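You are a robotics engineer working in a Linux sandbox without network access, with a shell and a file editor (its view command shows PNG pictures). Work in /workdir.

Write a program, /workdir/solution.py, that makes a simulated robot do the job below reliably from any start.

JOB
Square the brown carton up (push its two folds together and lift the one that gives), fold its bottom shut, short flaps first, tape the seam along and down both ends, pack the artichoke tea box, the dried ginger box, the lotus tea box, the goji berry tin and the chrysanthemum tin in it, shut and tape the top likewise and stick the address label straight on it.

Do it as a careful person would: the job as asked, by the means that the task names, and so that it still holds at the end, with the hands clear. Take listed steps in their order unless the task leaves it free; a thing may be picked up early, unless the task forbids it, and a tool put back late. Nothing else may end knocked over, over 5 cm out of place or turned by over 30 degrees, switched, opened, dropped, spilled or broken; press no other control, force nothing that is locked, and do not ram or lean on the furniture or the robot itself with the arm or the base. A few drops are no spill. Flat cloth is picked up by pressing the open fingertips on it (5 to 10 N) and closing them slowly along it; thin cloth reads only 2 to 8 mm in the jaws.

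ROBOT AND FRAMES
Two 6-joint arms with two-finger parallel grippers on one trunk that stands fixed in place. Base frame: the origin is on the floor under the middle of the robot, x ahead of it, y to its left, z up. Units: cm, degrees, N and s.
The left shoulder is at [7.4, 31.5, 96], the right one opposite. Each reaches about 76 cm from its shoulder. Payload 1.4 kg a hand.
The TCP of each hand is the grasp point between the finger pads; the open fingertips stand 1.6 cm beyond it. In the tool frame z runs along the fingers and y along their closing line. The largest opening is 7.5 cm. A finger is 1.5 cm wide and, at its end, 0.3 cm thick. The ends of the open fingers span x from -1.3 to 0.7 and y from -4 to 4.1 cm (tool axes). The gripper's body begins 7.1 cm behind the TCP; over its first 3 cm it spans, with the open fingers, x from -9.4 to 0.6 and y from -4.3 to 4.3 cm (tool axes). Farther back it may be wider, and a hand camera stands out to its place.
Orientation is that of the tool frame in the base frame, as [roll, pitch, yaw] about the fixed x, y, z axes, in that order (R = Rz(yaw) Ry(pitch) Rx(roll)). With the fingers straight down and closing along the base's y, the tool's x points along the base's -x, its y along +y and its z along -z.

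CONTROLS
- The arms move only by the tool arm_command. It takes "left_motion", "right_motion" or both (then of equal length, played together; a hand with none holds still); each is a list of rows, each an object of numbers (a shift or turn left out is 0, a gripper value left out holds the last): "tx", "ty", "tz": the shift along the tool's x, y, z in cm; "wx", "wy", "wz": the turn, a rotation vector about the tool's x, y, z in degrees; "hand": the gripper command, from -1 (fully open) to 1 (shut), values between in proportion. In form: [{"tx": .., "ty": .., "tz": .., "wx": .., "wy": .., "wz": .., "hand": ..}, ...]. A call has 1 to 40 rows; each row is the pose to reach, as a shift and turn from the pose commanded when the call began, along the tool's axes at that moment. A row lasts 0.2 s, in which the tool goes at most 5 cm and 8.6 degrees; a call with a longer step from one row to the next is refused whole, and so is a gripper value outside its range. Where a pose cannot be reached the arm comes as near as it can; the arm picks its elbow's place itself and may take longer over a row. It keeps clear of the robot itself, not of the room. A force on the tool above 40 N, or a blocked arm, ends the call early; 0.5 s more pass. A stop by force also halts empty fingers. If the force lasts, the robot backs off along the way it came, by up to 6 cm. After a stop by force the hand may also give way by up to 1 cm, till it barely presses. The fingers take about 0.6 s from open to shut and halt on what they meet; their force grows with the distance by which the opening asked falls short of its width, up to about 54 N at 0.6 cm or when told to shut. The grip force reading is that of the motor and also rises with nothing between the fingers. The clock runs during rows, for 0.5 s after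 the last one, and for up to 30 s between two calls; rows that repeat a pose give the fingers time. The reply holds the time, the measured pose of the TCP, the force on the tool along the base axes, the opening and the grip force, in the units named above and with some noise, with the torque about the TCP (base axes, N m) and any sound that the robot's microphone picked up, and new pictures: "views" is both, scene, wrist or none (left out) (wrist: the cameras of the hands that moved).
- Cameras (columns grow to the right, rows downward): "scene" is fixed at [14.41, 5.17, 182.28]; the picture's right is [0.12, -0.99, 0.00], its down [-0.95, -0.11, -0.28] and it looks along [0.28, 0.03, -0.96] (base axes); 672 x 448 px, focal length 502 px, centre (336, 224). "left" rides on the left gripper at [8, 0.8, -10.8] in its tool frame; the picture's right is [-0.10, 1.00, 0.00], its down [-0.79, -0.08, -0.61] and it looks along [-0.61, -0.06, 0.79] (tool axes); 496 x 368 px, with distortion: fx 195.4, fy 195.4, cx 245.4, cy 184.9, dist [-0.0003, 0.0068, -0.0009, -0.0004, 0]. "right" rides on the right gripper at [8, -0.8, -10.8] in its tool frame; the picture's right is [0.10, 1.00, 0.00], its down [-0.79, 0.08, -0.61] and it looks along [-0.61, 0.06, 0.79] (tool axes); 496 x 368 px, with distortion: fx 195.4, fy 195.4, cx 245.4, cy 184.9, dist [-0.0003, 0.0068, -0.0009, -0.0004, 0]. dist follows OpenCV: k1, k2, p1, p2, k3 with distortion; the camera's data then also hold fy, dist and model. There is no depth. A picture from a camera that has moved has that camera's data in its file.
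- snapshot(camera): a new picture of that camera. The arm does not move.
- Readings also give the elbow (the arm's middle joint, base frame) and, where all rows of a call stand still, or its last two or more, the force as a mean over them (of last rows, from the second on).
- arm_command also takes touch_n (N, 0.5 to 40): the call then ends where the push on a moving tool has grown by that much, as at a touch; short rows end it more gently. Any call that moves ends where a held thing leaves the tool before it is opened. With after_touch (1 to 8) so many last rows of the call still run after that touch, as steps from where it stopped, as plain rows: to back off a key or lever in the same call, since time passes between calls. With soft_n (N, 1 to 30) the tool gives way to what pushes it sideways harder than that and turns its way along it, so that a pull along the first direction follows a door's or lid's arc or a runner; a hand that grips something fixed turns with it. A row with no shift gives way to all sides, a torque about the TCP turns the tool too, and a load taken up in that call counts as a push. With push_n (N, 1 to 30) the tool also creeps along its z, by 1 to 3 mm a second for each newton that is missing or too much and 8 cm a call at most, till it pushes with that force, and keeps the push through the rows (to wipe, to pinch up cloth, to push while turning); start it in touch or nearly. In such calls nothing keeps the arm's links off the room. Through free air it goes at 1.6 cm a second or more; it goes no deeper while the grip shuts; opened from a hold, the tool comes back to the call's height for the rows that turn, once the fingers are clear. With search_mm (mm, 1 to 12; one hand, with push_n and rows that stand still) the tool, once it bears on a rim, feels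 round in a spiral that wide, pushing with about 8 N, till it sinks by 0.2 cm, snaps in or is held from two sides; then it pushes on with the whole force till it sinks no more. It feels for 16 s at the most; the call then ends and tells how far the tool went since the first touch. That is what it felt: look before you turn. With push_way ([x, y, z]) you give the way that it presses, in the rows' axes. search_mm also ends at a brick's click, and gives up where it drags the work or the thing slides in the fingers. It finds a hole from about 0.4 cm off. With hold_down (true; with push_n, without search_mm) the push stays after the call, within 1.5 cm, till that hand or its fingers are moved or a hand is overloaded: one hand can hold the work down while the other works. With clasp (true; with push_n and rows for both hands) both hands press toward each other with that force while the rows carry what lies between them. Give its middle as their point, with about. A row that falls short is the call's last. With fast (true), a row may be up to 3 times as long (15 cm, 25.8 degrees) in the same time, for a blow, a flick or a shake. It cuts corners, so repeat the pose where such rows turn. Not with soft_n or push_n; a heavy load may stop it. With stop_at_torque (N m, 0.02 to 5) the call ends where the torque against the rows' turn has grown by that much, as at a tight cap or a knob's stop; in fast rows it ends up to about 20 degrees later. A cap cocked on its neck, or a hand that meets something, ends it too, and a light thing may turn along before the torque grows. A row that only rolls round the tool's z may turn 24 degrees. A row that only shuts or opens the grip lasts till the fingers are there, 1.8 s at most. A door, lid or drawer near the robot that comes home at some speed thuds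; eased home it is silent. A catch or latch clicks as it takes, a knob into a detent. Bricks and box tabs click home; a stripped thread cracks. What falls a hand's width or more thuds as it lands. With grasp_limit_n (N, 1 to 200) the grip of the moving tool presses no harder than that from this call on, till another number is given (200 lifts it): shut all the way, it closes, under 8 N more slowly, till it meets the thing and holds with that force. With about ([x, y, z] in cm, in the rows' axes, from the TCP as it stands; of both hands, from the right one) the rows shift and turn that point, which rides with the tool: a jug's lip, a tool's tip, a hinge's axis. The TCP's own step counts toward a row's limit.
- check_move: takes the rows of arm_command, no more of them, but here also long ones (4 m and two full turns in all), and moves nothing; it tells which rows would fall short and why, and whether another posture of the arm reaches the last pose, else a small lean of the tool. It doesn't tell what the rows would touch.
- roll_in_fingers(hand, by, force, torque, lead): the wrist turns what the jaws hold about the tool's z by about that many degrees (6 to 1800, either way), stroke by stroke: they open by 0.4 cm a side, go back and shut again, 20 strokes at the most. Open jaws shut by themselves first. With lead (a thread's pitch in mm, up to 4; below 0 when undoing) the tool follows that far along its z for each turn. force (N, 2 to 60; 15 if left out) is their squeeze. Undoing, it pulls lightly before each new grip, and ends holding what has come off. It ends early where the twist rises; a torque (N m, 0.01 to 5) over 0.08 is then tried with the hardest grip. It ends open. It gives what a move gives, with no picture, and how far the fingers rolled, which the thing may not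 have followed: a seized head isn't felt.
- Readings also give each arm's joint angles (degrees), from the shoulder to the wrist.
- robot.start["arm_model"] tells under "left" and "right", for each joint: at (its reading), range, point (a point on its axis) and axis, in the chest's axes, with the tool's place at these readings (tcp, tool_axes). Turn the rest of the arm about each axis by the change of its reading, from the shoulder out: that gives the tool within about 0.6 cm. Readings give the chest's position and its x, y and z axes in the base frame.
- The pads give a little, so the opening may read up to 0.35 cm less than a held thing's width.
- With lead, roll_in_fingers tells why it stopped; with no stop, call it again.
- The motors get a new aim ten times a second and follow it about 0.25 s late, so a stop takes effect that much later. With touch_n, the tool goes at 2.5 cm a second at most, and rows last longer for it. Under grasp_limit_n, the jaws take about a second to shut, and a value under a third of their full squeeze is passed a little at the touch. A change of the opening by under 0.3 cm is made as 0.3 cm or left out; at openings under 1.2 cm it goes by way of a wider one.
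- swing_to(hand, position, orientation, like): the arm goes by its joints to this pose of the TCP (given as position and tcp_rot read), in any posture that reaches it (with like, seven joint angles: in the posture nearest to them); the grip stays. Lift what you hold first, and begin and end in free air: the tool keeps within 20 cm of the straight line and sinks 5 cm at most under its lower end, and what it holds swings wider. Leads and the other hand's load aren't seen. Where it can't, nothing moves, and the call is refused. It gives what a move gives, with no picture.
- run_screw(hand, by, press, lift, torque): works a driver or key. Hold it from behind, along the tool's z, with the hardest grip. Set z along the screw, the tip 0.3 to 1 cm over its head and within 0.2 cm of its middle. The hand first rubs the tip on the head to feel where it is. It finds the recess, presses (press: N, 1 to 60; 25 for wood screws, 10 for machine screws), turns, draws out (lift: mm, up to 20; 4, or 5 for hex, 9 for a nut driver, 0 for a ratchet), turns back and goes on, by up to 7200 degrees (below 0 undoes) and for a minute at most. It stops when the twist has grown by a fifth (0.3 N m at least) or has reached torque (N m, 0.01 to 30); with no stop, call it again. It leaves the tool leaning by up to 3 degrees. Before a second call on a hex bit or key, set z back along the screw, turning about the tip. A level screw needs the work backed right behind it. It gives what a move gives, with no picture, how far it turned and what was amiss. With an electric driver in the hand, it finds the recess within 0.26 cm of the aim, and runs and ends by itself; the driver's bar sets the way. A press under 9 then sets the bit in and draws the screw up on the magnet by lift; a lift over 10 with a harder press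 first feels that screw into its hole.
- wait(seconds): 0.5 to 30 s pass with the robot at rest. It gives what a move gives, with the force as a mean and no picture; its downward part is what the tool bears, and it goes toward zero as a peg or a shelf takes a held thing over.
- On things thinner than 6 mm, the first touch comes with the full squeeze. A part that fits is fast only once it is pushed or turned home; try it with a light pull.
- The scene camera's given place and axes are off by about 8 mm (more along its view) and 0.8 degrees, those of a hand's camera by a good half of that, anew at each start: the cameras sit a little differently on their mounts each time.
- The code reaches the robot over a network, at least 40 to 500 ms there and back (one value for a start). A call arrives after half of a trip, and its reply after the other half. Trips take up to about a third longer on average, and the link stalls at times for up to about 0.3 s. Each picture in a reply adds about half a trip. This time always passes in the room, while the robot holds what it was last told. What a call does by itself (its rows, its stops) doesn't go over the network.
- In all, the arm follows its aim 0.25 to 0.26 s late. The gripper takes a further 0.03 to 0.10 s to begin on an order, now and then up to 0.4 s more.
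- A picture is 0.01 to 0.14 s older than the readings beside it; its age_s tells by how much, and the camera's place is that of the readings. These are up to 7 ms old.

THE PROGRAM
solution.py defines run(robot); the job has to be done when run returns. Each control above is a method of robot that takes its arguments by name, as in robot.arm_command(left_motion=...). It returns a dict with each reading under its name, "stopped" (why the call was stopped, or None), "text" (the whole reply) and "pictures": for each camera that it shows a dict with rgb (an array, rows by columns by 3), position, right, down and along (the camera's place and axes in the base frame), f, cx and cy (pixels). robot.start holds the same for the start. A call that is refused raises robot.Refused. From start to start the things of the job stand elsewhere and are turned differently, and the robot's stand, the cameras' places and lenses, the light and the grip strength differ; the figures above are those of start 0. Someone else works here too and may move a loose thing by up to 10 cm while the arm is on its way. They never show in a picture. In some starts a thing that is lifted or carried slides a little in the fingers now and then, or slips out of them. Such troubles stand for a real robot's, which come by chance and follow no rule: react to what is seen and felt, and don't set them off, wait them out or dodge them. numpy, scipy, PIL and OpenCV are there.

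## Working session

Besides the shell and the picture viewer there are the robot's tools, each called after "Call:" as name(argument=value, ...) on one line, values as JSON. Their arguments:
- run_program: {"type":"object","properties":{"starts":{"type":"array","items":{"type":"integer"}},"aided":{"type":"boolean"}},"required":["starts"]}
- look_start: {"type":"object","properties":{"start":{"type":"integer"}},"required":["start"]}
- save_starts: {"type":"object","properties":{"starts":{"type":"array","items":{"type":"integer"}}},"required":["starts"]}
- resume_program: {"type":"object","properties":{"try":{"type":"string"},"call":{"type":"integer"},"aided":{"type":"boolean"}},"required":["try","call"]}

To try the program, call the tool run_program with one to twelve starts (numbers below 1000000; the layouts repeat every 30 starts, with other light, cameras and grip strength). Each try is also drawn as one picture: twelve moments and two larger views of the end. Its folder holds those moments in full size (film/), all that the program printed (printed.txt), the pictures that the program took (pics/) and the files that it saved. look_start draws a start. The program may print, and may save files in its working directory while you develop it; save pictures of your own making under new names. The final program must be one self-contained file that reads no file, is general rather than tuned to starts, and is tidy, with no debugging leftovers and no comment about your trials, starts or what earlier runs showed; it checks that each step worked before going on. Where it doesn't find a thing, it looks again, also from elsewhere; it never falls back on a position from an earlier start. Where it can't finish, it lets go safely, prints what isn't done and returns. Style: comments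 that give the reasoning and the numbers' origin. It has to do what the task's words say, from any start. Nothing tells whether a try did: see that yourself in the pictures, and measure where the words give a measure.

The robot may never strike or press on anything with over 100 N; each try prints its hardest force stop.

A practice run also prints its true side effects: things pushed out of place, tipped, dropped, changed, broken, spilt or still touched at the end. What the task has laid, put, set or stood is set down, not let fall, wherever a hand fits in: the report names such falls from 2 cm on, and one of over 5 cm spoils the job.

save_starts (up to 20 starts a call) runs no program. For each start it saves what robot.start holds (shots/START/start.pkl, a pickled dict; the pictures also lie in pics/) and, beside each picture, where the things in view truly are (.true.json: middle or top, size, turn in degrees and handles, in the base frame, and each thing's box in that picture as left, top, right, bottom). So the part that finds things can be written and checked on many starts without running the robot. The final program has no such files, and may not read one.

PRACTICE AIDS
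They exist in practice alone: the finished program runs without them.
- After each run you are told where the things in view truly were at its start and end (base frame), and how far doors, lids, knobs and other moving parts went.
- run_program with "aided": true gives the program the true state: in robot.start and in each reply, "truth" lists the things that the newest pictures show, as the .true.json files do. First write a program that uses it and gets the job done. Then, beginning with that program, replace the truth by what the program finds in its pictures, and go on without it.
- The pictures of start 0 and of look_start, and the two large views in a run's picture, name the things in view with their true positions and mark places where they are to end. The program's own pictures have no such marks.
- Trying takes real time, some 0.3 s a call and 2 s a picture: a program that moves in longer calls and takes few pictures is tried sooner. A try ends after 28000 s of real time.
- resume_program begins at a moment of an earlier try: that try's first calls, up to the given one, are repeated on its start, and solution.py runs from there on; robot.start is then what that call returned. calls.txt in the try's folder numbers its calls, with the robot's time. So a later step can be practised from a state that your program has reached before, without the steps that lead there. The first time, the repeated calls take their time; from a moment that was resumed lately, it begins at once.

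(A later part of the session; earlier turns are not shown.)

```bash
cd /workdir && cat src/a_geom.py src/b_arm.py src/b_move.py src/z_dev.py
```

```text
import math

import cv2
import numpy as np
from scipy.optimize import least_squares
from scipy.spatial.transform import Rotation

SIDES = ('left', 'right')
X, Y, Z = np.eye(3)


def vec(*v):
    return np.array(v, float)


def norm(v):
    return float(np.linalg.norm(v))


def unit(v):
    return np.asarray(v, float) / norm(v)


def sin(deg):
    return math.sin(math.radians(deg))


def cos(deg):
    return math.cos(math.radians(deg))


def wrap(deg, period=360):
    return (deg + period / 2) % period - period / 2


def heading(v):
    return math.degrees(math.atan2(v[1], v[0]))


def turn(v):
    """Rotation matrix of a rotation vector in degrees."""
    return cv2.Rodrigues(np.radians(np.asarray(v, float)))[0]


def turn_of(R):
    return np.degrees(Rotation.from_matrix(R).as_rotvec())


def nearest_rotation(M):
    u, _, vt = np.linalg.svd(M)
    return u @ vt


def frame(z, y):
    """Axes with z as given and y as near to the given one as it can be."""
    z = unit(z)
    x = unit(np.cross(y, z))
    return np.column_stack([x, np.cross(z, x), z])


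def tool(yaw=0, pitch=0, roll=0, spin=0):
    """Fingers down, then spun about themselves, raised to point ahead (pitch),
    leaned to point to the left (roll) and turned about the vertical (yaw)."""
    return turn(yaw * Z) @ turn(roll * X) @ turn(-pitch * Y) @ frame(-Z, Y) @ turn(spin * Z)


class Pose:
    """A place and its axes; 'a @ b' is b, given in a's axes."""

    def __init__(self, p=(0, 0, 0), R=None):
        self.p = np.array(p, float)
        self.R = np.eye(3) if R is None else R
        self.push = None

    def pushing(self, force, at=None):
        """This pose for a hand that is to push with a force (base axes) at a point of the tool."""
        pose = Pose(self.p, self.R)
        pose.push = (np.asarray(force, float), TIP if at is None else at)
        return pose

    def __matmul__(self, other):
        if isinstance(other, Pose):
            return Pose(self.p + self.R @ other.p, self.R @ other.R)
        return self.p + np.asarray(other, float) @ self.R.T

    def __add__(self, shift):
        return Pose(self.p + shift, self.R)

    def inv(self):
        return Pose(-self.R.T @ self.p, self.R.T)

    def toward(self, other, share):
        return Pose(self.p + share * (other.p - self.p), self.R @ turn(share * turn_of(self.R.T @ other.R)))

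    def gap(self, other):
        return norm(other.p - self.p), norm(turn_of(self.R.T @ other.R))


TIP = vec(0, 0, 1.6)  # the fingertips in the tool frame


def tip_at(point, R):
    return Pose(point - R @ TIP, R)


# ---------------------------------------------------------------- the arms' shape and reach

JOINTS = [0, 1, 3, 4, 5, 6]  # the third of the seven readings belongs to no joint
SQUARE = vec(0, 0, 90, 0, 90, 0)  # the posture with the upper arm upright and the rest pointing ahead
WRIST = vec(-4.45, 0, -16.7)  # where the last two axes cross, in the tool frame (arm model)


def beads(a, b, radius, count):
    """Balls (x, y, z, radius) in a row."""
    return np.c_[np.linspace(a, b, count), np.full(count, radius)]


def hand_balls(opening):
    """The gripper in its tool frame: two wedge-shaped fingers, the body and the camera on its stalk."""
    balls = [beads((8, 0, -10.8), (9, 0, -12.2), 2, 2), beads((1, 0, -13), (6, 0, -13), 1, 3)]
    for s in (1, -1):
        y = s * opening / 2
        balls += [beads((-0.3, y, 1.1), (-0.3, y + s, -6), 0.8, 5), beads((-1.6, y, -0.8), (-6, y + s, -6), 0.8, 4),
                  beads((-8, 3 * s, -8.6), (-0.8, 3 * s, -8.6), 1.6, 4)]
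    return np.vstack(balls)


class Chain:
    """Kinematics of one arm, from the robot's own arm model. Joint angles come in rows."""

    def __init__(self, start, side):
        model, chest = start['arm_model'][side], np.array(start['chest position'])
        self.zero = np.array(model['at'])[JOINTS]
        self.low, self.high = np.array(model['range'])[JOINTS].T
        self.points = np.array(model['point'])[JOINTS] + chest
        self.axes = np.array([unit(model['axis'][j]) for j in JOINTS])
        self.tcp = Pose(np.array(model['tcp']) + chest, nearest_rotation(np.array(model['tool_axes']).T))
        self.points, self.axes, self.tcp, self.zero = *self.links(SQUARE), self.pose(SQUARE), SQUARE
        _, shoulder, elbow, bend, _, _ = self.points
        wrist = self.tcp @ WRIST
        self.upper, self.fore, self.stub = norm(elbow - shoulder), norm(bend - elbow), norm(wrist - bend)
        self.straight = math.degrees(math.asin((bend - elbow)[2] / self.fore))
        self.low[2] = self.straight + 10  # the elbow keeps some bend, so that it can still give
        # The links as the scene camera shows them, by the joint that each one follows.
        self.balls = {1: beads(shoulder + 9 * Z, elbow, 4.5, 4),
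                      2: beads(elbow + [3, 0, 5], bend, 4, 6),
                      3: beads(wrist + 6 * Z, wrist, 3.6, 2),
                      4: beads(wrist + 3 * X, wrist + 6 * X, 3.4, 2)}

    def frames(self, Q):
        """For each joint, how its link has turned and shifted from the square posture."""
        angles = np.radians(np.atleast_2d(Q) - self.zero)[:, :, None, None]
        R, t, frames = np.eye(3), np.zeros(3), []
        for j, (point, axis) in enumerate(zip(self.points, self.axes)):
            K = np.cross(np.eye(3), axis)
            own = np.eye(3) + np.sin(angles[:, j]) * K + (1 - np.cos(angles[:, j])) * (K @ K)
            t, R = t + (R @ (point - own @ point)[..., None])[..., 0], R @ own
            frames.append((R, t))
        return frames

    def links(self, q):
        frames = self.frames(q)
        return (np.array([R[0] @ point + t[0] for (R, t), point in zip(frames, self.points)]),
                np.array([R[0] @ axis for (R, _), axis in zip(frames, self.axes)]))

    def poses(self, Q):
        return [Pose(t, R) @ self.tcp for R, t in zip(*self.frames(Q)[-1])]

    def pose(self, q):
        return self.poses(q)[0]

    def solve(self, poses):
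        """Joint angles for poses, elbow up. A pose too far away gets a straight elbow."""
        R, wrist = np.array([p.R for p in poses]), np.array([p @ WRIST for p in poses]) - self.points[0]
        base = np.arctan2(wrist[:, 1], wrist[:, 0])
        out = np.c_[np.cos(base), np.sin(base), 0 * base]
        along = R[:, :, 2]
        pitch = np.arctan2(-along[:, 2], (along * out).sum(1))
        sway = np.arcsin(np.clip((along * np.cross(Z, out)).sum(1), -1, 1))
        under = -np.sin(pitch)[:, None] * out - np.cos(pitch)[:, None] * Z
        roll = np.arctan2((np.cross(R[:, :, 0], under) * along).sum(1), (R[:, :, 0] * under).sum(1))
        shoulder = self.points[1] - self.points[0]
        r = np.hypot(*wrist.T[:2]) - shoulder[0] - self.stub * np.cos(pitch)
        z = wrist[:, 2] - shoulder[2] + self.stub * np.sin(pitch)
        bend = np.arccos(np.clip((r * r + z * z - self.upper ** 2 - self.fore ** 2) / (2 * self.upper * self.fore), -1, 1))
        lean = np.arctan2(r, z) - np.arctan2(self.fore * np.sin(bend), self.upper + self.fore * np.cos(bend))
        elbow = bend + math.radians(self.straight)
        sense = np.sign(self.axes[0, 2])  # the two arms count these three joints as mirror images
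        return np.degrees(np.c_[sense * base, lean, elbow, pitch - lean - elbow + np.pi / 2, np.pi / 2 - sense * sway, -sense * roll])

    def margin(self, Q):
        """Degrees left to the nearest joint limit."""
        return np.minimum(Q - self.low, self.high - Q).min(-1)

    def body(self, Q, hand):
        """The arm's balls and those given in the tool frame, as (postures, balls, 4)."""
        frames = self.frames(Q)
        parts = [*self.balls.items(), (5, np.c_[self.tcp @ hand[:, :3], hand[:, 3]])]
        centres = np.concatenate([b[:, :3] @ frames[j][0].transpose(0, 2, 1) + frames[j][1][:, None] for j, b in parts], 1)
        radii = np.concatenate([b[:, 3] for _, b in parts])
        return np.dstack([centres, np.broadcast_to(radii, centres.shape[:2])])


class Block:
    """A box to keep clear of: its middle's pose and its size."""

    def __init__(self, pose, size):
        self.pose, self.half = pose, np.asarray(size, float) / 2

    def gap(self, balls):
        d = abs(self.pose.inv() @ balls[..., :3]) - self.half
        return (np.linalg.norm(np.maximum(d, 0), axis=-1) + np.minimum(d.max(-1), 0) - balls[..., 3]).min(-1)


def gap_between(a, b):
    """The least gap between two sets of balls, posture by posture."""
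    squares = (a[..., :3] ** 2).sum(-1)[:, :, None] + (b[..., :3] ** 2).sum(-1)[:, None] - 2 * a[..., :3] @ b[..., :3].transpose(0, 2, 1)
    return (np.sqrt(np.maximum(squares, 0)) - a[:, :, None, 3] - b[:, None, :, 3]).min((1, 2))


# The joints act as springs (N m per radian; from how far the tool gives under a known force).
STIFFNESS = vec(80, 80, 80, 10, 10, 10)
ROW_S = 0.2


class Arms:
    """Moves the arms to poses in the base frame. The joints are soft, so the pose sent (the
    aim) lies beyond the pose wanted (the goal) by what the push and the load will bend them."""

    def __init__(self, robot, start):
        self.robot = robot
        self.chain = {s: Chain(start, s) for s in SIDES}
        self.reply = robot.start
        self.goal = {s: self.pose(s) for s in SIDES}
        self.aim = dict(self.goal)
        self.load = dict.fromkeys(SIDES)  # weight as an upward force, and its point in the tool frame

    def call(self, control, **args):
        reply = getattr(self.robot, control)(**args)
        if control != 'snapshot':
            self.reply = reply
        return reply

    def pose(self, side):
        angles = self.reply[side + '_tcp_rot']
        return Pose(self.reply[side + '_position'], Rotation.from_euler('xyz', angles, degrees=True).as_matrix())

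    def tip(self, side):
        return self.pose(side) @ TIP

    def joints(self, side):
        return np.array(self.reply[side + '_joint angles'])[JOINTS]

    def width(self, side):
        return self.reply[side + '_width']

    def aims(self, side, goals):
        chain, q, aims = self.chain[side], self.joints(side), []
        for goal in goals:
            pushes = [push for push in (goal.push, self.load[side]) if push]
            if pushes:
                q, _ = chain.track(goal, q)
                now, points, axes = chain.links(q)
                torque = sum(np.cross(axes, (now @ at - points) / 100) @ force for force, at in pushes)
                goal = chain.pose(q + np.degrees(torque / STIFFNESS)) @ now.inv() @ goal
            aims.append(goal)
        return aims

    def move(self, speed=20, spin=40, opening=None, rest=0, **args):
        """Straight lines through the poses given as left= and right= (cm/s, degrees/s).
        Returns why the robot stopped, or None."""
        goals = {s: args.pop(s) for s in SIDES if s in args}
        goals = {s: [g] if isinstance(g, Pose) else g for s, g in goals.items()}
        ways = {s: self.aims(s, g) for s, g in goals.items()}
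        rows = {s: [self.aim[s]] for s in ways}
        for k in range(max(map(len, ways.values()))):
            legs = {s: (rows[s][-1], way[min(k, len(way) - 1)]) for s, way in ways.items()}
            far, round_ = np.max([a.gap(b) for a, b in legs.values()], axis=0)
            count = max(1, math.ceil(max(far / speed, round_ / spin) / ROW_S - 1e-6))
            for s, (a, b) in legs.items():
                rows[s] += [a.toward(b, (i + 1) / count) for i in range(count)]
        rows = {s: r[1:] + r[-1:] * rest for s, r in rows.items()}
        for first in range(0, len(next(iter(rows.values()))), 40):
            part = {s: r[first:first + 40] for s, r in rows.items()}
            motions = {s + '_motion': [self.row(s, p, opening) for p in part[s]] for s in part}
            reply = self.call('arm_command', **motions, **args)
            for s in part:
                self.goal[s], self.aim[s] = goals[s][-1], part[s][-1]
                if reply['stopped'] or s + ' hand out of reach' in reply['text']:
                    self.goal[s] = self.pose(s)
                    self.aim[s], = self.aims(s, [self.goal[s]])
            if reply['stopped']:
                return reply['stopped']
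        return None

    def row(self, side, pose, opening):
        step = self.aim[side].inv() @ pose
        row = dict(zip(('tx', 'ty', 'tz', 'wx', 'wy', 'wz'), map(float, np.r_[step.p, turn_of(step.R)].round(4))))
        if opening and side in opening:
            row['hand'] = float(np.clip(1 - 2 * opening[side] / 7.5, -1, 1))
        return row

    def grip(self, side, opening, **args):
        return self.move(**{side: self.goal[side]}, opening={side: opening}, rest=2, **args)

    def by_joints(self, side, *goals):
        """Poses along the way on which the joints turn evenly from goal to goal."""
        chain, way = self.chain[side], [self.goal[side]]
        q, _ = chain.track(way[0], self.joints(side))
        for goal in goals:
            end, _ = chain.solve(goal)
            fine = [chain.pose(q + t * (end - q)) for t in np.linspace(0, 1, 81)[1:]]
            for pose, after in zip(fine, fine[1:]):
                far, round_ = way[-1].gap(after)
                if far > 3.8 or round_ > 7.5:
                    way.append(pose)
            way.append(goal)
            q = end
        return way[1:]

    def travel(self, opening=None, **goals):
        ways = {s: self.by_joints(s, *([g] if isinstance(g, Pose) else g)) for s, g in goals.items()}
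        return self.move(**ways, opening=opening)

# ---------------- development layer ----------------
import json, time, os
np.set_printoptions(suppress=True, linewidth=200)
_LOG = open('log.txt', 'w'); _DAT = open('dat.jsonl', 'w')
def print(*a):
    _LOG.write(' '.join(map(str, a)) + '\n'); _LOG.flush()
FP = {29: [20.4, 2.1, 185], 59: [14, 56.4, 167.4], 89: [26, 3.5, 181.4], 119: [17.9, -17, 178.9], 149: [16, 36.9, 176.8], 179: [17.2, 1.3, 182.7], 209: [24.4, -20.2, 177.9], 239: [30.6, -62.7, 146.9], 269: [15, -59.6, 194.8], 299: [10.7, 29.4, 207.9], 329: [21.9, 15.8, 183.9], 359: [21.5, 1.5, 181.6]}
def variant(robot):
    c = np.array(robot.start['pictures']['scene']['position'])
    return int(np.argmin([norm(c - p) for p in FP.values()]))
def f1(v): return '(' + ' '.join('%.1f' % x for x in v) + ')'
class Dev(Arms):
    def __init__(s, robot, start=None):
        res = globals().get('RESUME')
        super().__init__(robot, res['start'] if res else robot.start); s.n = 0; s.T = {}; s.take(robot.start)
        if res:
            s.n = res['n']
            for h in SIDES:
                s.aim[h] = Pose(res['cmd'][h][0], np.array(res['cmd'][h][1]))
                if res.get('load', {}).get(h): s.load[h] = tuple(map(np.array, res['load'][h]))
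                if hasattr(type(robot), 'mark'): robot.q[h] = s.chain[h].solve(s.aim[h])[0]; s.goal[h] = s.aim[h]; s.reply = robot.reply()
    def move(s, **kw):
        r = super().move(**kw)
        _DAT.write(json.dumps(dict(n=s.n, cmd={h: [s.aim[h].p.tolist(), s.aim[h].R.tolist()] for h in SIDES}, load={h: s.load[h] and [np.array(v).tolist() for v in s.load[h]] for h in SIDES})) + '\n'); _DAT.flush()
        return r
    def take(s, r):
        s.new = {t['name'].replace('brown carton ', ''): t for t in r.get('truth', [])}; s.T.update(s.new)
    def call(s, control, **kw):
        s.n += 1; r = super().call(control, **kw); s.take(r)
        extra = [l[:150] for l in r['text'].split('\n') if l and not l.startswith(('left_', 'right_', 'chest', 'clock', 'left joints', 'right joints', 'stopped'))]
        if control != 'snapshot' and (extra or r['stopped']): print('   >>', s.n, (r['stopped'] or '')[:80], *[e for e in extra if 'stops so far' not in e])
        return r
    def snap(s, *cams):
        for c in cams: r = s.call('snapshot', camera=c)
        return r
    def show(s, tag='', hands=SIDES, more=''):
        _DAT.write(json.dumps(dict(n=s.n, tag=tag, cmd={h: [s.aim[h].p.tolist(), s.aim[h].R.tolist()] for h in SIDES}, r={k: v for k, v in s.reply.items() if k not in ('pictures', 'text', 'arm_model')})) + '\n'); _DAT.flush()
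        o = '%d %s' % (s.n, tag)
        for h in hands:
            o += ' |%s %s e%.1f F%s' % (h[0], f1(s.tip(h)), s.pose(h).gap(s.goal[h])[0], str(np.round(s.reply[h + '_wrist_force']).astype(int).tolist()).replace(',', ''))
            if 0.1 < s.width(h) < 7.3: o += ' w%.2f' % s.width(h)
        print(o, more)
        if hasattr(type(s.robot), 'mark'): s.robot.mark(tag)
    def carton(s):
        c = s.T.get('brown carton')
        return 'C ' + ('%s y%.0f t%.0f ' % (f1(c['centre']), c['yaw'], c['tilt']) if c else '') + ' '.join('%s=%.0f' % (''.join(w[0] for w in n.split()), t['now']) for n, t in s.T.items() if 'now' in t and ('wall' in n and n in s.new or 'flap' in n and abs(t['now']) > 1))
    def thing(s, name):
        t = s.T.get(name)
        return '' if not t else '%s y%.0f t%.0f z%s %s' % (f1(t['centre']), t['yaw'], t['tilt'], f1(t['foot_top_z']), f1(t['handles'][0]) if 'handles' in t else '')
def look_pose(side, place, target, down):
    sg = 1 if side == 'left' else -1
    Rc = nearest_rotation(np.column_stack([[-0.10 * sg, 1, 0], [-0.79, -0.08 * sg, -0.61], [-0.61, -0.06 * sg, 0.79]]))
    return Pose(place, frame(vec(*target) - place, down)) @ Pose([8, 0.8 * sg, -10.8], Rc).inv()
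def run(robot):
    try: main(robot)
    except Exception:
        import traceback; print(traceback.format_exc()[-900:])
        if hasattr(type(robot), 'mark'): raise
```

```bash
cd /workdir && cat exp/c1.py exp/e12.py exp/e13.py exp/e15.py exp/e6.py
```

```text
HOME = dict(left=Pose([28, 40, 100], tool(0, 20)), right=Pose([28, -40, 100], tool(0, 20)))
FAKE = lambda x: hasattr(type(x.robot), 'mark')
def theta(x):
    v = [180 - t['now'] if n == 'back wall' else t['now'] for n, t in x.new.items() if n.endswith(' wall') and 'now' in t]
    return v[0] if v else -1
def spot(px, py, yaw, z=74): return Pose([px, py, z], turn(yaw * Z))
def body(x, hint=0):
    """true frame of the tube: origin centre, x bottom->top, y long side, z front->back wall"""
    if FAKE(x): return None
    for c in ('scene', 'left', 'right'):
        x.snap(c)
        if 'brown carton' in x.new: break
    t = x.T['brown carton']; ey = turn((t['yaw'] + 180) * Z) @ X; ex = np.cross(ey, Z)
    a = min((t['tilt'], -t['tilt']), key=lambda a: abs(wrap(a - hint)))
    R = np.column_stack([ex, ey, Z]) @ turn(a * Y)
    print('   body', f1(vec(*t['centre']) + R @ Z * 7.675), 'yaw %.0f' % heading(ex), x.carton(), '' if 'brown carton' in x.new else 'STALE')
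    return Pose(vec(*t['centre']) + R @ Z * 7.675, R)
def where(x, guess, hint=0):
    if FAKE(x): return guess
    B = body(x, hint); return Pose([*B.p[:2], 74], turn((heading(B.R @ Y) - 90) * Z))
def drag(x, n):
    x.travel(opening=dict(left=0, right=0), **HOME)
    way = [spot(*w) @ Pose(7.5 * Y) for w in ((46.8, -6.5, 0), (39.5, -6.5, 0), (39.5, -11, -10), (44, -9.5, -30))[:n]]
    L = lambda K, z=0: K @ tip_at(vec(0, 7, .85 + z), tool(0, 15, -15)); R = lambda K, z=0: K @ tip_at(vec(0, -19, 1.2 + z), tool(20, 15, 15))
    K = way[0]; x.travel(left=L(K, 8), right=R(K, 8)); x.move(left=L(K, -.5), right=R(K, -.7), speed=8)
    x.move(left=[L(K).pushing(-4 * Z) for K in way], right=[R(K).pushing(-3 * Z) for K in way], speed=8, spin=15)
    K = way[-1]; x.move(left=[L(K, -.3), L(K, 10)], right=[R(K, -.3), R(K, 10)]); return where(x, K)
def erect(x, K, K2, top, hold):
    RL, RR = tool(0, 0, -30), tool(0, 0, 30)
    A = vec(0, 11.26, .15); C = vec(0, -26.74, .42); loc = lambda s: K.inv() @ x.tip(s)
    L = lambda P, f=0, d=0, K=K: (K @ tip_at(P, RL)).pushing(K.R @ vec(0, -f, -d))
    R = lambda P, f=0, d=0, K=K: (K @ tip_at(P, RR)).pushing(K.R @ vec(0, f, -d))
    x.move(left=L(A + Y + 2.5 * Z), right=R(C - Y + 2.5 * Z), speed=15, opening=dict(left=0, right=1.1), rest=2)
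    x.move(left=L(A + Y - .9 * Z), right=R(C - Y - .9 * Z), speed=5)
    if not FAKE(x): A[2], C[2] = loc('left')[2], loc('right')[2]
    x.move(left=[L(A, 3, 2), L(A, 6, 2)], right=[R(C, 3, 2), R(C, 6)], speed=5)
    A, C = loc('left'), loc('right'); span = A[1] - C[1]; x.show('touch', more='%s %s' % (f1(A), f1(C)))
    arc = lambda th: C + 15 * vec(0, cos(2) - cos(th), sin(th) - sin(2))
    def rp(th, f, d): return f * cos(math.degrees(math.atan2(15 * sin(th), 22 + 15 * cos(th)))), d + f * 15 * sin(th) / math.hypot(15 * sin(th), 22 + 15 * cos(th))
    for f in (10, 14, 17, 20):
        x.move(left=L(A, f, 2), right=R(arc(10), f), speed=6, rest=2); x.show('f%d' % f, more='th %.0f span %.2f' % (theta(x), span - (loc('left') - loc('right'))[1]))
        if theta(x) > 6: break
    for th, f in ((20, 11), (35, 8), (55, 6), (75, 5.5), (90, 5.5)):
        h, v = rp(th, f, 1.5); x.move(left=L(A, h, 2), right=R(arc(th), h, v), speed=8)
        x.show('th%d' % th, more='th %.0f dl %s dr %s' % (theta(x), f1(loc('left') - A), f1(loc('right') - arc(th))))
    x.move(left=L(A, h + 1, 1, K2), right=R(arc(90), h - 1, v, K2), speed=6, spin=10); K = K2
    x.show('shift', more='dl %s dr %s %s' % (f1(loc('left') - A), f1(loc('right') - arc(90)), x.carton()))
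    pol = lambda th, ft, fr: (ft * sin(th) + fr * cos(th), fr * sin(th) - ft * cos(th))
    x.move(left=L(A, 2, 1, K), right=R(arc(100), *pol(100, 2.5, 7), K), speed=6); x.show('th100', more=x.carton())
    x.move(left=[L(A + [0, 1, 1], K=K), L(A + [0, 4, 9], K=K)], speed=12); x.travel(left=Pose([27, 27, 98], tool(-55, 25)))
    for th, fr in ((112, 5), (125, 4), (top, 3.5)):
        x.move(right=R(arc(th), *pol(th, 2.5, fr), K), speed=8); x.show('th%d' % th, ['right'], more='dr %s %s' % (f1(loc('right') - arc(th)), x.carton()))
    x.snap('scene')
    if hold: x.call('wait', seconds=hold)
    x.move(right=[R(arc(th), 0, d, K) for th, d in ((125, 3), (112, 2), (100, 1.5), (90, 1))], speed=8); x.show('back', ['right'], x.carton())
    x.move(right=R(arc(90) + [0, -4, 4], K=K)); x.show('free', ['right'], x.carton())
    return K
def clasp_pose(side, B, g, b, cam, f=0, out=0, d=0):
    sg = 1 if side == 'left' else -1
    R = frame(-sg * Y * cos(b) - vec(-cos(g), 0, sin(g)) * sin(b), vec(sin(g), 0, cos(g)) * sg * cam)
    return (B @ tip_at(sg * (11.35 + .6 * sin(b) + out) * Y, R)).pushing(-sg * f * B.R @ Y - d * Z)
def stand_up(x, E0, E1, back, hint):
    def hold(E, phi, psi, r=4.5, tilt=None):
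        H = turn(phi * Y) @ vec(-back, 0, 15.52); t = psi if tilt is None else tilt
        return E @ tip_at(H + r * vec(-cos(psi), 0, sin(psi)), frame(vec(cos(t), 0, -sin(t)) * cos(30) + Y * sin(30), -vec(sin(t), 0, cos(t))))
    x.travel(opening=dict(right=5), right=hold(E0, 0, 0, 10.5, 30) + 2 * Z); x.move(right=hold(E0, 0, 0, 4.3, 30), speed=8)
    x.move(right=hold(E0, 0, 15, 4.3, 30), opening=dict(right=2), speed=8); x.move(right=hold(E0, 0, 30), opening=dict(right=0), rest=3); x.show('pinch', ['right'], x.carton())
    top = math.degrees(math.atan2(back, 15.52)); A = E1 @ Pose(-2 * X)
    for t in (.33, .66, 1):
        x.move(right=hold(E0.toward(A, t), top * t, 30 + 57 * t), speed=10); x.show('up%.1f' % t, ['right'], x.carton())
    x.move(right=hold(E1, top + 9, 87) + 3 * Z, speed=8, rest=3); x.show('hang', ['right']); body(x, hint - 30)
    for phi in np.linspace(top + 15, 90, 3):
        x.move(right=hold(E1, phi, 87).pushing(-1.5 * Z), speed=8); x.show('phi%.0f' % phi, ['right'], x.carton())
    x.move(right=hold(E1, 90, 87), opening=dict(right=2.5), rest=3); x.move(right=hold(E1, 90, 87, 10), speed=10); x.show('free', ['right'])
def fold(x, S, kind, goals, hold):
    """S: frame on the rim's middle"""
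    if kind == 'short': out = dict(left=Y, right=-Y); H = {s: 11.17 * out[s] - .35 * Z for s in SIDES}; f = dict.fromkeys(SIDES, 4.); r0 = 5.8; R = lambda s, a: tool(0, 18, -out[s][1] * (25 - a / 9))
    else: out = dict(left=-X, right=X); H = {s: 7.67 * out[s] for s in SIDES}; f = dict.fromkeys(SIDES, 6.); r0 = 6.2; R = lambda s, a: tool(35, 40, -30) if s == 'left' else tool(90, 45, 15)
    e = lambda s, a: -out[s] * sin(a) + Z * cos(a); n = lambda s, a: out[s] * cos(a) + Z * sin(a)
    def P(s, a, f=0, off=0, r=None):
        r = r or max(4.6, r0 - .65 * a ** 2 / 8100)
        return (S @ tip_at(H[s] + r * e(s, a) + (.5 + off) * n(s, a), R(s, a))).pushing(S.R @ (-f * n(s, a)))
    def state(s):
        d = S.inv() @ x.tip(s) - H[s]; r = math.hypot(d @ out[s], d @ Z)
        return math.degrees(math.atan2(-d @ out[s], d @ Z) + .5 / r), r
    if kind == 'short':
        x.move(right=x.goal['right'] + S.R @ Y * -15); x.travel(opening=dict(left=0, right=0), **{s: P(s, 0, off=4) for s in SIDES})
    else:
        y = S.R @ Y; x.move(left=[P('left', 0, 0, -4, 10) + 10 * y, P('left', 0, 0, 2, 9.5) + 6 * y], right=[P('right', 0, 0, -6, 10) + -14 * y, P('right', 0, 0, 2, 9) + -12 * y])
    x.move(**{s: P(s, 0, off=1.5) for s in SIDES}); x.move(**{s: P(s, 0, off=-.3) for s in SIDES}, speed=5)
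    for a in goals:
        for attempt in range(3):
            x.move(**{s: P(s, a, f[s]) for s in SIDES}, speed=7)
            lag = {s: math.radians(a - state(s)[0]) * state(s)[1] for s in SIDES}
            print(x.n, kind, a, *['%s f%.1f a%.0f r%.1f F%.0f' % (s[0], f[s], *state(s), norm(x.reply[s + '_wrist_force'])) for s in SIDES], x.carton().replace('bw=90 ', '').replace('lw=90 ', '').replace('rw=90', ''))
            if FAKE(x): break
            for s in SIDES: f[s] = np.clip(f[s] + lag[s], 2, 12)
            if max(lag.values()) < 1: break
        else:
            if a < 100: x.move(**{s: P(s, 0, off=2) for s in SIDES}); return False
    for t in hold:
        x.move(**{s: P(s, a, f[s]) for s in SIDES}, speed=7); x.call('wait', seconds=t); body(x, 90)
        x.move(**{s: [P(s, a - 25, f[s] / 2), P(s, a - 55), P(s, a - 65, off=1.5)] for s in SIDES}, speed=8); body(x, 90)
        if t != hold[-1]: x.move(**{s: [P(s, a - 50), P(s, a - 25, f[s] / 2)] for s in SIDES}, speed=8)
    x.move(**{s: P(s, 85, off=7) for s in SIDES}, speed=10); return True
def flaps(x):
    return ' '.join('%s=%.1f' % (''.join(w[0] for w in n.split()), t['now']) for n, t in x.T.items() if 'now' in t and ('back wall' in n or 'flap' in n and abs(t['now']) > 2))
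def fold_long(x, S, RL=(0, 10, -35), RR=(90, 45, 15), top=11):
    out = dict(left=-X, right=X); H = {s: 7.67 * out[s] for s in SIDES}; f = dict.fromkeys(SIDES, 4.); R = dict(left=tool(*RL), right=tool(*RR))
    e = lambda s, a: -out[s] * sin(a) + Z * cos(a); n = lambda s, a: out[s] * cos(a) + Z * sin(a)
    def P(s, a, f=0, off=0, r=None):
        r = r or 6 - 1.2 * a ** 2 / 8100
        return (S @ tip_at(H[s] + r * e(s, a) + ((.9 if s == 'left' else .5) * cos(a) + .3 * sin(a) + off) * n(s, a), R[s])).pushing(S.R @ (-f * n(s, a)))
    def state(s):
        d = S.inv() @ x.tip(s) - H[s]; r = math.hypot(d @ out[s], d @ Z)
        return math.degrees(math.atan2(-d @ out[s], d @ Z) + .6 / r), r
    y = S.R @ Y; x.move(left=[P('left', 0, 0, -4, 10) + 10 * y, P('left', 0, 0, 2, 9.5) + 6 * y], right=[P('right', 0, 0, -6, 10) + -14 * y, P('right', 0, 0, 2, 9) + -12 * y])
    x.move(**{s: P(s, 0, off=1.5) for s in SIDES}); x.move(**{s: P(s, 0, off=-.3) for s in SIDES}, speed=5)
    now = dict.fromkeys(SIDES, 0)
    for k in range(11):
        a = {s: min(90, now[s] + 12, min(now.values()) + 20) for s in SIDES}
        x.move(**{s: P(s, a[s], f[s]) for s in SIDES}, speed=7)
        now = a if FAKE(x) else {s: state(s)[0] for s in SIDES}
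        print(x.n, *['%s>%.0f f%.1f a%.0f r%.1f' % (s[0], a[s], f[s], *state(s)) for s in SIDES], flaps(x))
        for s in SIDES: f[s] = np.clip(f[s] + (a[s] - now[s]) * .13, 2, top)
        if min(now.values()) > 86: break
    ok = min(now.values()) > 86; a = min(now.values())
    if ok: x.call('wait', seconds=2); body(x, 90)
    x.move(**{s: [P(s, a * .7, f[s] / 2), P(s, a * .4), P(s, a * .3, off=2), P(s, a * .3, off=2) + 6 * Z] for s in SIDES}, speed=10)
    return ok
def hold_both(x, S, y=-8, pitch=60):
    R = tool(90, pitch); P = lambda z, f=0: (S @ tip_at(vec(0, y, z), R)).pushing(-f * Z)
    x.move(right=P(9), opening=dict(right=7.5)); x.move(right=P(4.5), speed=8)
    for z, w, f in ((2.5, 6, 5), (1.2, 4, 8), (.4, 3, 10)):
        x.move(right=P(z, f), opening=dict(right=w), speed=5, rest=2); x.show('hold', ['right'], flaps(x))
HAND = Pose([-18.5, 3.1, -1], frame([sin(10), 0, -cos(10)], -Y)); ROLLER = HAND.inv().p
def take_gun(x):
    x.travel(left=Pose([30, 40, 102], tool(45, 10))); x.snap('scene', 'left')
    t = x.T['red tape gun']; G0 = Pose(t['centre'], turn(t['yaw'] * Z)) @ Pose([14.1, -4.9, 0])
    x.travel(left=G0 @ HAND + 9 * Z, opening=dict(left=5)); x.move(left=G0 @ HAND, speed=8); x.grip('left', 0)
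    x.load['left'] = (4.9 * Z, HAND.inv() @ vec(-15.5, 3.8, 0)); x.move(left=G0 @ HAND + 14 * Z, speed=10); x.show('lift', ['left'], x.thing('red tape gun'))
    if FAKE(x): x.robot.nogun = True
def gun_pose(S, P, lean, f=(0, 0, 0)):
    """roller centre at P (carton frame); lean>0: handle leads (toward +Y)"""
    uu = -Z * cos(lean) - Y * sin(lean); return (S @ Pose(P, np.column_stack([uu, np.cross(-X, uu), -X])) @ HAND).pushing(S.R @ vec(*f), ROLLER)
def main(robot):
    x = Dev(robot); V = variant(robot)
    if V == 5:
        x.travel(left=HOME['left'], right=look_pose('right', vec(44, -12, 97), (73, -7, 88), Z)); x.snap('right')
    K = drag(x, 3); K = erect(x, K, spot(41, -8, -10), 135, 8)
    x.travel(right=Pose([27, -32, 100], tool(55, 25))); K = where(x, K)
    stand_up(x, K @ Pose(12.55 * X), spot(41, -4.4, -30) @ Pose(-7.85 * X), 17.6, 90); K = where(x, spot(41, -4.4, -27), 90)
    fold(x, K + 17.6 * Z, 'short', (12, 35, 60, 85, 110, 135, 150, 165), (3,)); K = where(x, K, 90)
    if not fold_long(x, K + 17.6 * Z):
        x.travel(**HOME); K = where(x, K, 90); return
    K = where(x, K, 90); hold_both(x, K + 17.6 * Z); take_gun(x)
    x.travel(left=[Pose([33, 33, 104], turn(-25 * Y) @ x.goal['left'].R), gun_pose(K + 17.6 * Z, vec(0, 6, 8), 10)]); x.show('over', ['left'], x.thing('red tape gun')); x.snap('scene', 'right')
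def news(x):
    x.snap('scene'); return ' '.join('%s:%s' % (n, {k: v for k, v in t.items() if k not in ('name', 'box')}) for n, t in x.new.items() if 'tape' in n and 'gun' not in n)
def main(robot):
    x = Dev(robot); x.move(left=x.goal['left'] + 4 * Z, right=x.pose('right') + 8 * Z, speed=8, opening=dict(right=7.5))
    K = where(x, spot(39.4, -1.4, -48), 90); S = K + 17.6 * Z
    R = tool(90, 55); P = lambda z, f=0, c=0: (S @ tip_at(vec(c, -8.5, z), R)).pushing(-f * Z)
    x.move(right=P(8)); x.move(right=P(4.2), speed=6); x.show('in', ['right'], flaps(x))
    for z, w, f in ((3, 7, 7), (1.6, 6, 12), (.3, 5, 14), (.3, 3.5, 13)):
        x.move(right=P(z, f), opening=dict(right=w), speed=5, rest=2); x.show('hold', ['right'], flaps(x))
    K = where(x, K, 90); S = K + 17.6 * Z
    G = lambda y, z, lean, f=(0, 0, 0): gun_pose(S, vec(0, y, z + 1.6), lean, f)
    x.move(left=G(2, 2, 10), speed=10)
    def show(t): x.snap('scene'); x.show(t, ['left'], f1(S.inv() @ (x.pose('left') @ ROLLER)) + ' ' + flaps(x) + ' ' + x.thing('brown carton'))
    show('over'); x.move(left=G(2, -.3, 10), speed=4); x.move(left=G(2, 0, 10, (0, 0, -8)), speed=4, rest=2); show('press')
    x.move(left=G(9, 0, 10, (0, 1, -8)), speed=4); show('draw'); print(news(x)); x.snap('right')
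    x.move(left=G(9, 4, 10), speed=4); show('up'); x.snap('right')
def main(robot):
    x = Dev(robot); S = spot(39.4, -1.3, -48) + 17.6 * Z
    G = lambda y, z, lean, f=(0, 0, 0): gun_pose(S, vec(0, y, z + 1.6), lean, f)
    def show(t, *c):
        x.snap('scene', *c); g = x.T['red tape gun']
        x.show(t, ['left'], f1(S.inv() @ (x.pose('left') @ ROLLER)) + ' ' + flaps(x)[9:27] + ' ' + x.thing('brown carton')[:26] + ' G' + f1(S.inv() @ vec(*g['centre'])) + f1(S.inv() @ (x.pose('left') @ HAND.inv() @ vec(-14.1, 4.9, 0))))
    x.move(left=G(1, 2, 10), speed=10); x.move(left=G(1, .3, 10), speed=4); x.move(left=G(1, .5, 10, (0, 0, -5)), speed=4, rest=2)
    x.move(left=G(6, .5, 10, (0, 1, -5)), speed=4); show('tack')
    for z in (3, 6, 9, 12):
        x.move(left=G(7, z, 10), speed=6); show('up%d' % z)
    x.move(right=x.pose('right') + 2 * Z, speed=4); x.move(right=x.goal['right'] + 4 * Z); show('let go', 'right')
    B = lambda z, f=0: (S @ tip_at(vec(5.8, 0, .35 + z), tool(120, 40))).pushing(-f * Z)
    x.move(right=[B(6), B(1)], opening=dict(right=0)); x.move(right=B(-.3), speed=5); x.move(right=B(0, 11), speed=5); x.show('brace', ['right'])
    x.move(left=[G(0, 12, 0) + S.R @ X * -9, G(-15, 8, -10) + S.R @ X * -6, G(-16, -6.5, -25)], speed=12); show('before')
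    x.move(left=G(-12.6, -6.5, -25, (0, 4, 0)), speed=3, rest=2); show('wall')
    x.move(left=G(-12.6, -4, -25, (0, 4, 1)), speed=3); show('up1')
    x.move(left=G(-12.6, -1.5, -20, (0, 4, 1)), speed=3); show('up2')
    x.move(left=G(-12.4, 1, -15, (0, 3, 1)), speed=3); show('up3')
    x.move(left=G(-10, .5, 0, (0, 2, -4)), speed=3); show('top')
    x.move(left=G(9.5, .5, 20, (0, 2, -5)), speed=4); show('seam')
    x.move(left=G(14, 0, 40, (0, 2, -2)), speed=3); show('past')
    x.move(left=G(14, -3.5, 55, (0, 0, -1)), speed=3); show('below')
    x.move(left=G(12.6, -7, 65, (0, -3, -2)), speed=3); show('down')
    x.move(left=G(16, -7, 65), speed=3); show('off')
    x.move(left=G(19, -7, 65), speed=3); show('off2')
    x.move(left=G(18, 3, 45), speed=8); show('away'); x.move(left=G(15, 12, 10), speed=8); show('away2')
    x.move(right=B(6)); x.travel(left=Pose([30, 32, 112], turn(20 * Z) @ x.goal["left"].R), opening=dict(right=7.5), right=Pose([28, -30, 100], tool(45, 50)))
    x.snap('scene', 'right'); x.travel(right=Pose([50, 3, 102], tool(45, 35))); x.snap('right')
HOME = dict(left=Pose([28, 40, 100], tool(0, 20)), right=Pose([28, -40, 100], tool(0, 20)))
def squaring(x, tries):
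    x.T.setdefault('brown carton', dict(centre=[46.8, 1, 74.2], yaw=-90, tilt=0)); x.travel(opening=dict(left=0, right=0), **HOME); x.snap('scene')
    for (lp, lr, lz, rp, rr, rz, lift) in tries:
        c = vec(*x.T['brown carton']['centre'][:2], 74) - 4 * Y
        RL, RR = tool(0, lp, -lr), tool(0, rp, rr)
        A, C = c + [-1.5, 15.3, 0], c + [-1.5, -22.3, 0]
        L = lambda P, f=0: x.pressing('left', tip_at(P, RL), -f * Y)
        R = lambda P, f=0: x.pressing('right', tip_at(P, RR), f * Y)
        x.travel(left=L(A + [0, 1.2, 10]), right=R(C + [0, -1.2, 10]))
        x.move(left=L(A + [0, 1.2, 1.5]), right=R(C + [0, -1.2, 1.5]), speed=15)
        x.move(left=L(A + [0, 1.2, -2]), speed=2.5, touch_n=5); x.move(right=R(C + [0, -1.2, -2]), speed=2.5, touch_n=5)
        A[2], C[2] = x.tip('left')[2] + lz, x.tip('right')[2] + rz
        print('TRY', (lp, lr, lz, rp, rr, rz, lift), f1(x.tip('left')), f1(x.tip('right')))
        x.move(left=L(A + [0, 1.2, 0]), right=R(C + [0, -1.2, 0]), speed=3)
        x.move(left=L(A, 2), right=R(C, 2), speed=3); x.move(left=L(A, 6), right=R(C, 6), speed=6); x.show('f6')
        for f in (10, 18, 24, 30):
            x.move(left=L(A, f), right=R(C + lift * Z, f), speed=6)
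            op = max([180 - t['now'] if n == 'back wall' else t['now'] for n, t in x.new.items() if 'wall' in n] + [0])
            if op > 8 or norm(x.tip('left') - x.tip('right')) < 35: break
        x.show('f%d' % f, more=x.carton())
        if op > 8: return A, C, L, RR
        x.move(left=L(A), right=R(C + lift * Z), speed=8)
        x.move(left=[L(A + [0, 1, 1]), L(A + [0, 1, 8])], right=[R(C + [0, -1.2, 1]), R(C + [0, -1.2, 8])], speed=10)
def erect(x, A, C, L, RR):
    B = C + 15.2 * Y; B[2] = 74.35
    arc = lambda th, r=15.2: r * vec(0, -cos(th), sin(th))
    R = lambda P, f=0, Q=RR: x.pressing('right', tip_at(P, Q), f * Y)
    for th in (35, 55, 70, 85):
        x.move(left=L(A, 4), right=R(B + arc(th), 4), speed=8); x.show('th%d' % th, more=x.carton())
    x.snap('scene')
    return B, arc
def overbend(x, B, arc):
    x.move(left=x.aim['left'] + [0, 1, 14], speed=15); x.travel(left=HOME['left'])
    x.show('alone', more=x.carton())
    Q = x.aim['right'].R; p = x.tip('right')
    x.move(right=[tip_at(B + arc(45), Q), tip_at(B + arc(35, 19), Q)], speed=8); x.show('rel', more=x.carton())
def EG(x, grips):
    x.travel(right=HOME['right'], left=Pose([30, 40, 98], tool(45, 10)))
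    gun = lambda: x.thing('red tape gun')
    x.travel(right=look_pose('right', vec(36, -2, 92), (38, 24, 77), X + Y - Z)); x.snap('right')
    for k, (al, dz, u) in enumerate(grips):
        hand = lambda G: G @ Pose([u, 3.1, dz], frame([sin(al), 0, -cos(al)], -Y))
        t = x.T['red tape gun']; G0 = Pose(t['centre'], turn(t['yaw'] * Z)) @ Pose([14.1, -4.9, 0]); print('GRIP', al, dz, u)
        x.travel(left=hand(G0) + 9 * Z, opening=dict(left=5))
        x.move(left=hand(G0), speed=8); x.grip('left', 0); x.show('grip', ['left'], gun())
        for dz2 in (2, 5, 9):
            x.move(left=hand(G0) + dz2 * Z, speed=5); x.show('lift', ['left'], gun())
            if x.width('left') < 1: break
            if dz2 == 5: x.snap('right')
        if x.width('left') < 1: continue
        x.call('wait', seconds=2); x.show('wait', ['left'], gun() + str(x.reply.get('left_mean force')))
        if k == len(grips) - 1: break
        x.move(left=hand(G0), speed=6); x.grip('left', 5); x.move(left=hand(G0) + 9 * Z)
    if x.width('left') < 1: return
    psi = 60; d = vec(cos(psi), sin(psi), 0); n = np.cross(Z, d)
    def G(P, lean):
        uu = -Z * cos(lean) - d * sin(lean); return Pose(P, np.column_stack([uu, np.cross(n, uu), n]))
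    P = vec(43, -10, 76.5)
    x.travel(right=HOME['right'])
    x.travel(left=[hand(G0) + 16 * Z, hand(G(P + 8 * Z, 15))]); x.show('over', ['left'], gun())
    RP = tool(85, 35); pin = vec(50, -17, 75.2)
    x.travel(right=tip_at(pin + 4 * Z, RP), opening=dict(right=0)); x.move(right=x.pressing('right', tip_at(pin, RP), -12 * Z), speed=5); x.snap('right')
    x.show('pin', more=gun())
    x.move(left=hand(G(P - 3 * Z, 15)), speed=2.5, touch_n=4); x.show('touch', ['left'], gun()); x.snap('right')
    P[2] = (x.pose('left') @ hand(Pose()).inv()).p[2]
    roller = hand(Pose()).inv().p
    for s in (0, 3, 6, 9, 12):
        x.move(left=x.pressing('left', hand(G(P + s * d, 15)), -6 * Z, roller), speed=4); x.show('draw', ['left'], gun() + ' ' + x.carton())
    x.snap('right', 'scene')
    x.move(left=hand(G(P + 14 * d + 3 * Z, 15)), speed=4); x.show('up', ['left'], gun()); x.snap('right')
    for lean, s, z in ((-15, 15, 3.5), (-35, 17, 3.5), (-50, 20, 5), (-50, 24, 6), (-30, 27, 12)):
        x.move(left=hand(G(P + s * d + z * Z, lean)), speed=6, spin=25); x.show('tip%d' % lean, ['left'], gun()); x.snap('right')
    x.snap('scene'); print([n for n in x.T])
def EL(x, pitch, spin):
    x.travel(opening=dict(right=3), **HOME); x.snap('scene')
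    lab = lambda: x.thing('address label')
    R = tool(0, pitch, 0, spin); E = vec(57.7 - 5.7, -31.5, 81.5)
    x.travel(right=Pose(E - 5 * X + 8 * Z, R), left=look_pose('left', vec(44, 6, 90), (52, -30, 82), Z))
    x.move(right=Pose(E - 4 * X, R), speed=10); x.snap('right', 'left')
    x.move(right=Pose(E + 0.2 * X, R), speed=5); x.show('at', ['right'], lab()); x.snap('right', 'left')
    x.grip('right', 0); x.show('grip', ['right'], lab())
    for k in (2, 5, 10):
        x.move(right=Pose(E - k * X + 0.3 * k * Z, R), speed=5); x.show('pull', ['right'], lab()); x.snap('left')
    x.snap('right')
    R2 = tool(15, pitch - 8, 0, spin); P = vec(46, -20, 78.)
    x.move(right=[Pose(E - 10 * X + 9 * Z, R), Pose(P + 10 * Z, R2)], speed=10); x.show('carry', ['right'], lab()); x.snap('right', 'left')
    for dz in (3, 0, -1.5):
        x.move(right=Pose(P + dz * Z, R2), speed=5); x.show('down', ['right'], lab()); x.snap('left')
    x.snap('right')
    x.grip('right', 1.5); x.show('open', ['right'], lab()); x.snap('left')
    x.move(right=Pose(P + [-4, -3, 0], R2), speed=5); x.show('back', ['right'], lab()); x.snap('right', 'left', 'scene')
def ES(x, tries):
    r = squaring(x, tries)
    if r: overbend(x, *erect(x, *r))
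def main(robot):
    x = Dev(robot); V = variant(robot)
    ok = (18, 30, .1, 22, 45, .5, 1.5)
    S = [[(18, 30, 0, 22, 45, 0, 3), (18, 30, 0, 22, 20, 0, 3), (18, 36, 0, 22, 60, 0, 3), (18, 10, 0, 22, 45, 0, 5), ok], [(18, 5, 0, 22, 5, 0, 1.5), (18, 15, 0, 22, 15, 0, 2), (18, -10, 0, 22, -10, 0, 2), (18, 15, 0, 22, 30, .3, 2), ok],
         [ok, (18, 36, 0, 22, 45, .3, 3), (18, 36, 0, 22, 45, .6, 3), ok]]
    if V < 2: EG(x, [[(0, -0.2, -19.5), (0, -1, -23.5), (0, -1, -19.5)], [(30, -1, -19.5), (0, -1, -18), (15, -1, -19.5)]][V])
    elif V < 5: ES(x, S[V - 2])
    else: EL(x, 66, 90)
```

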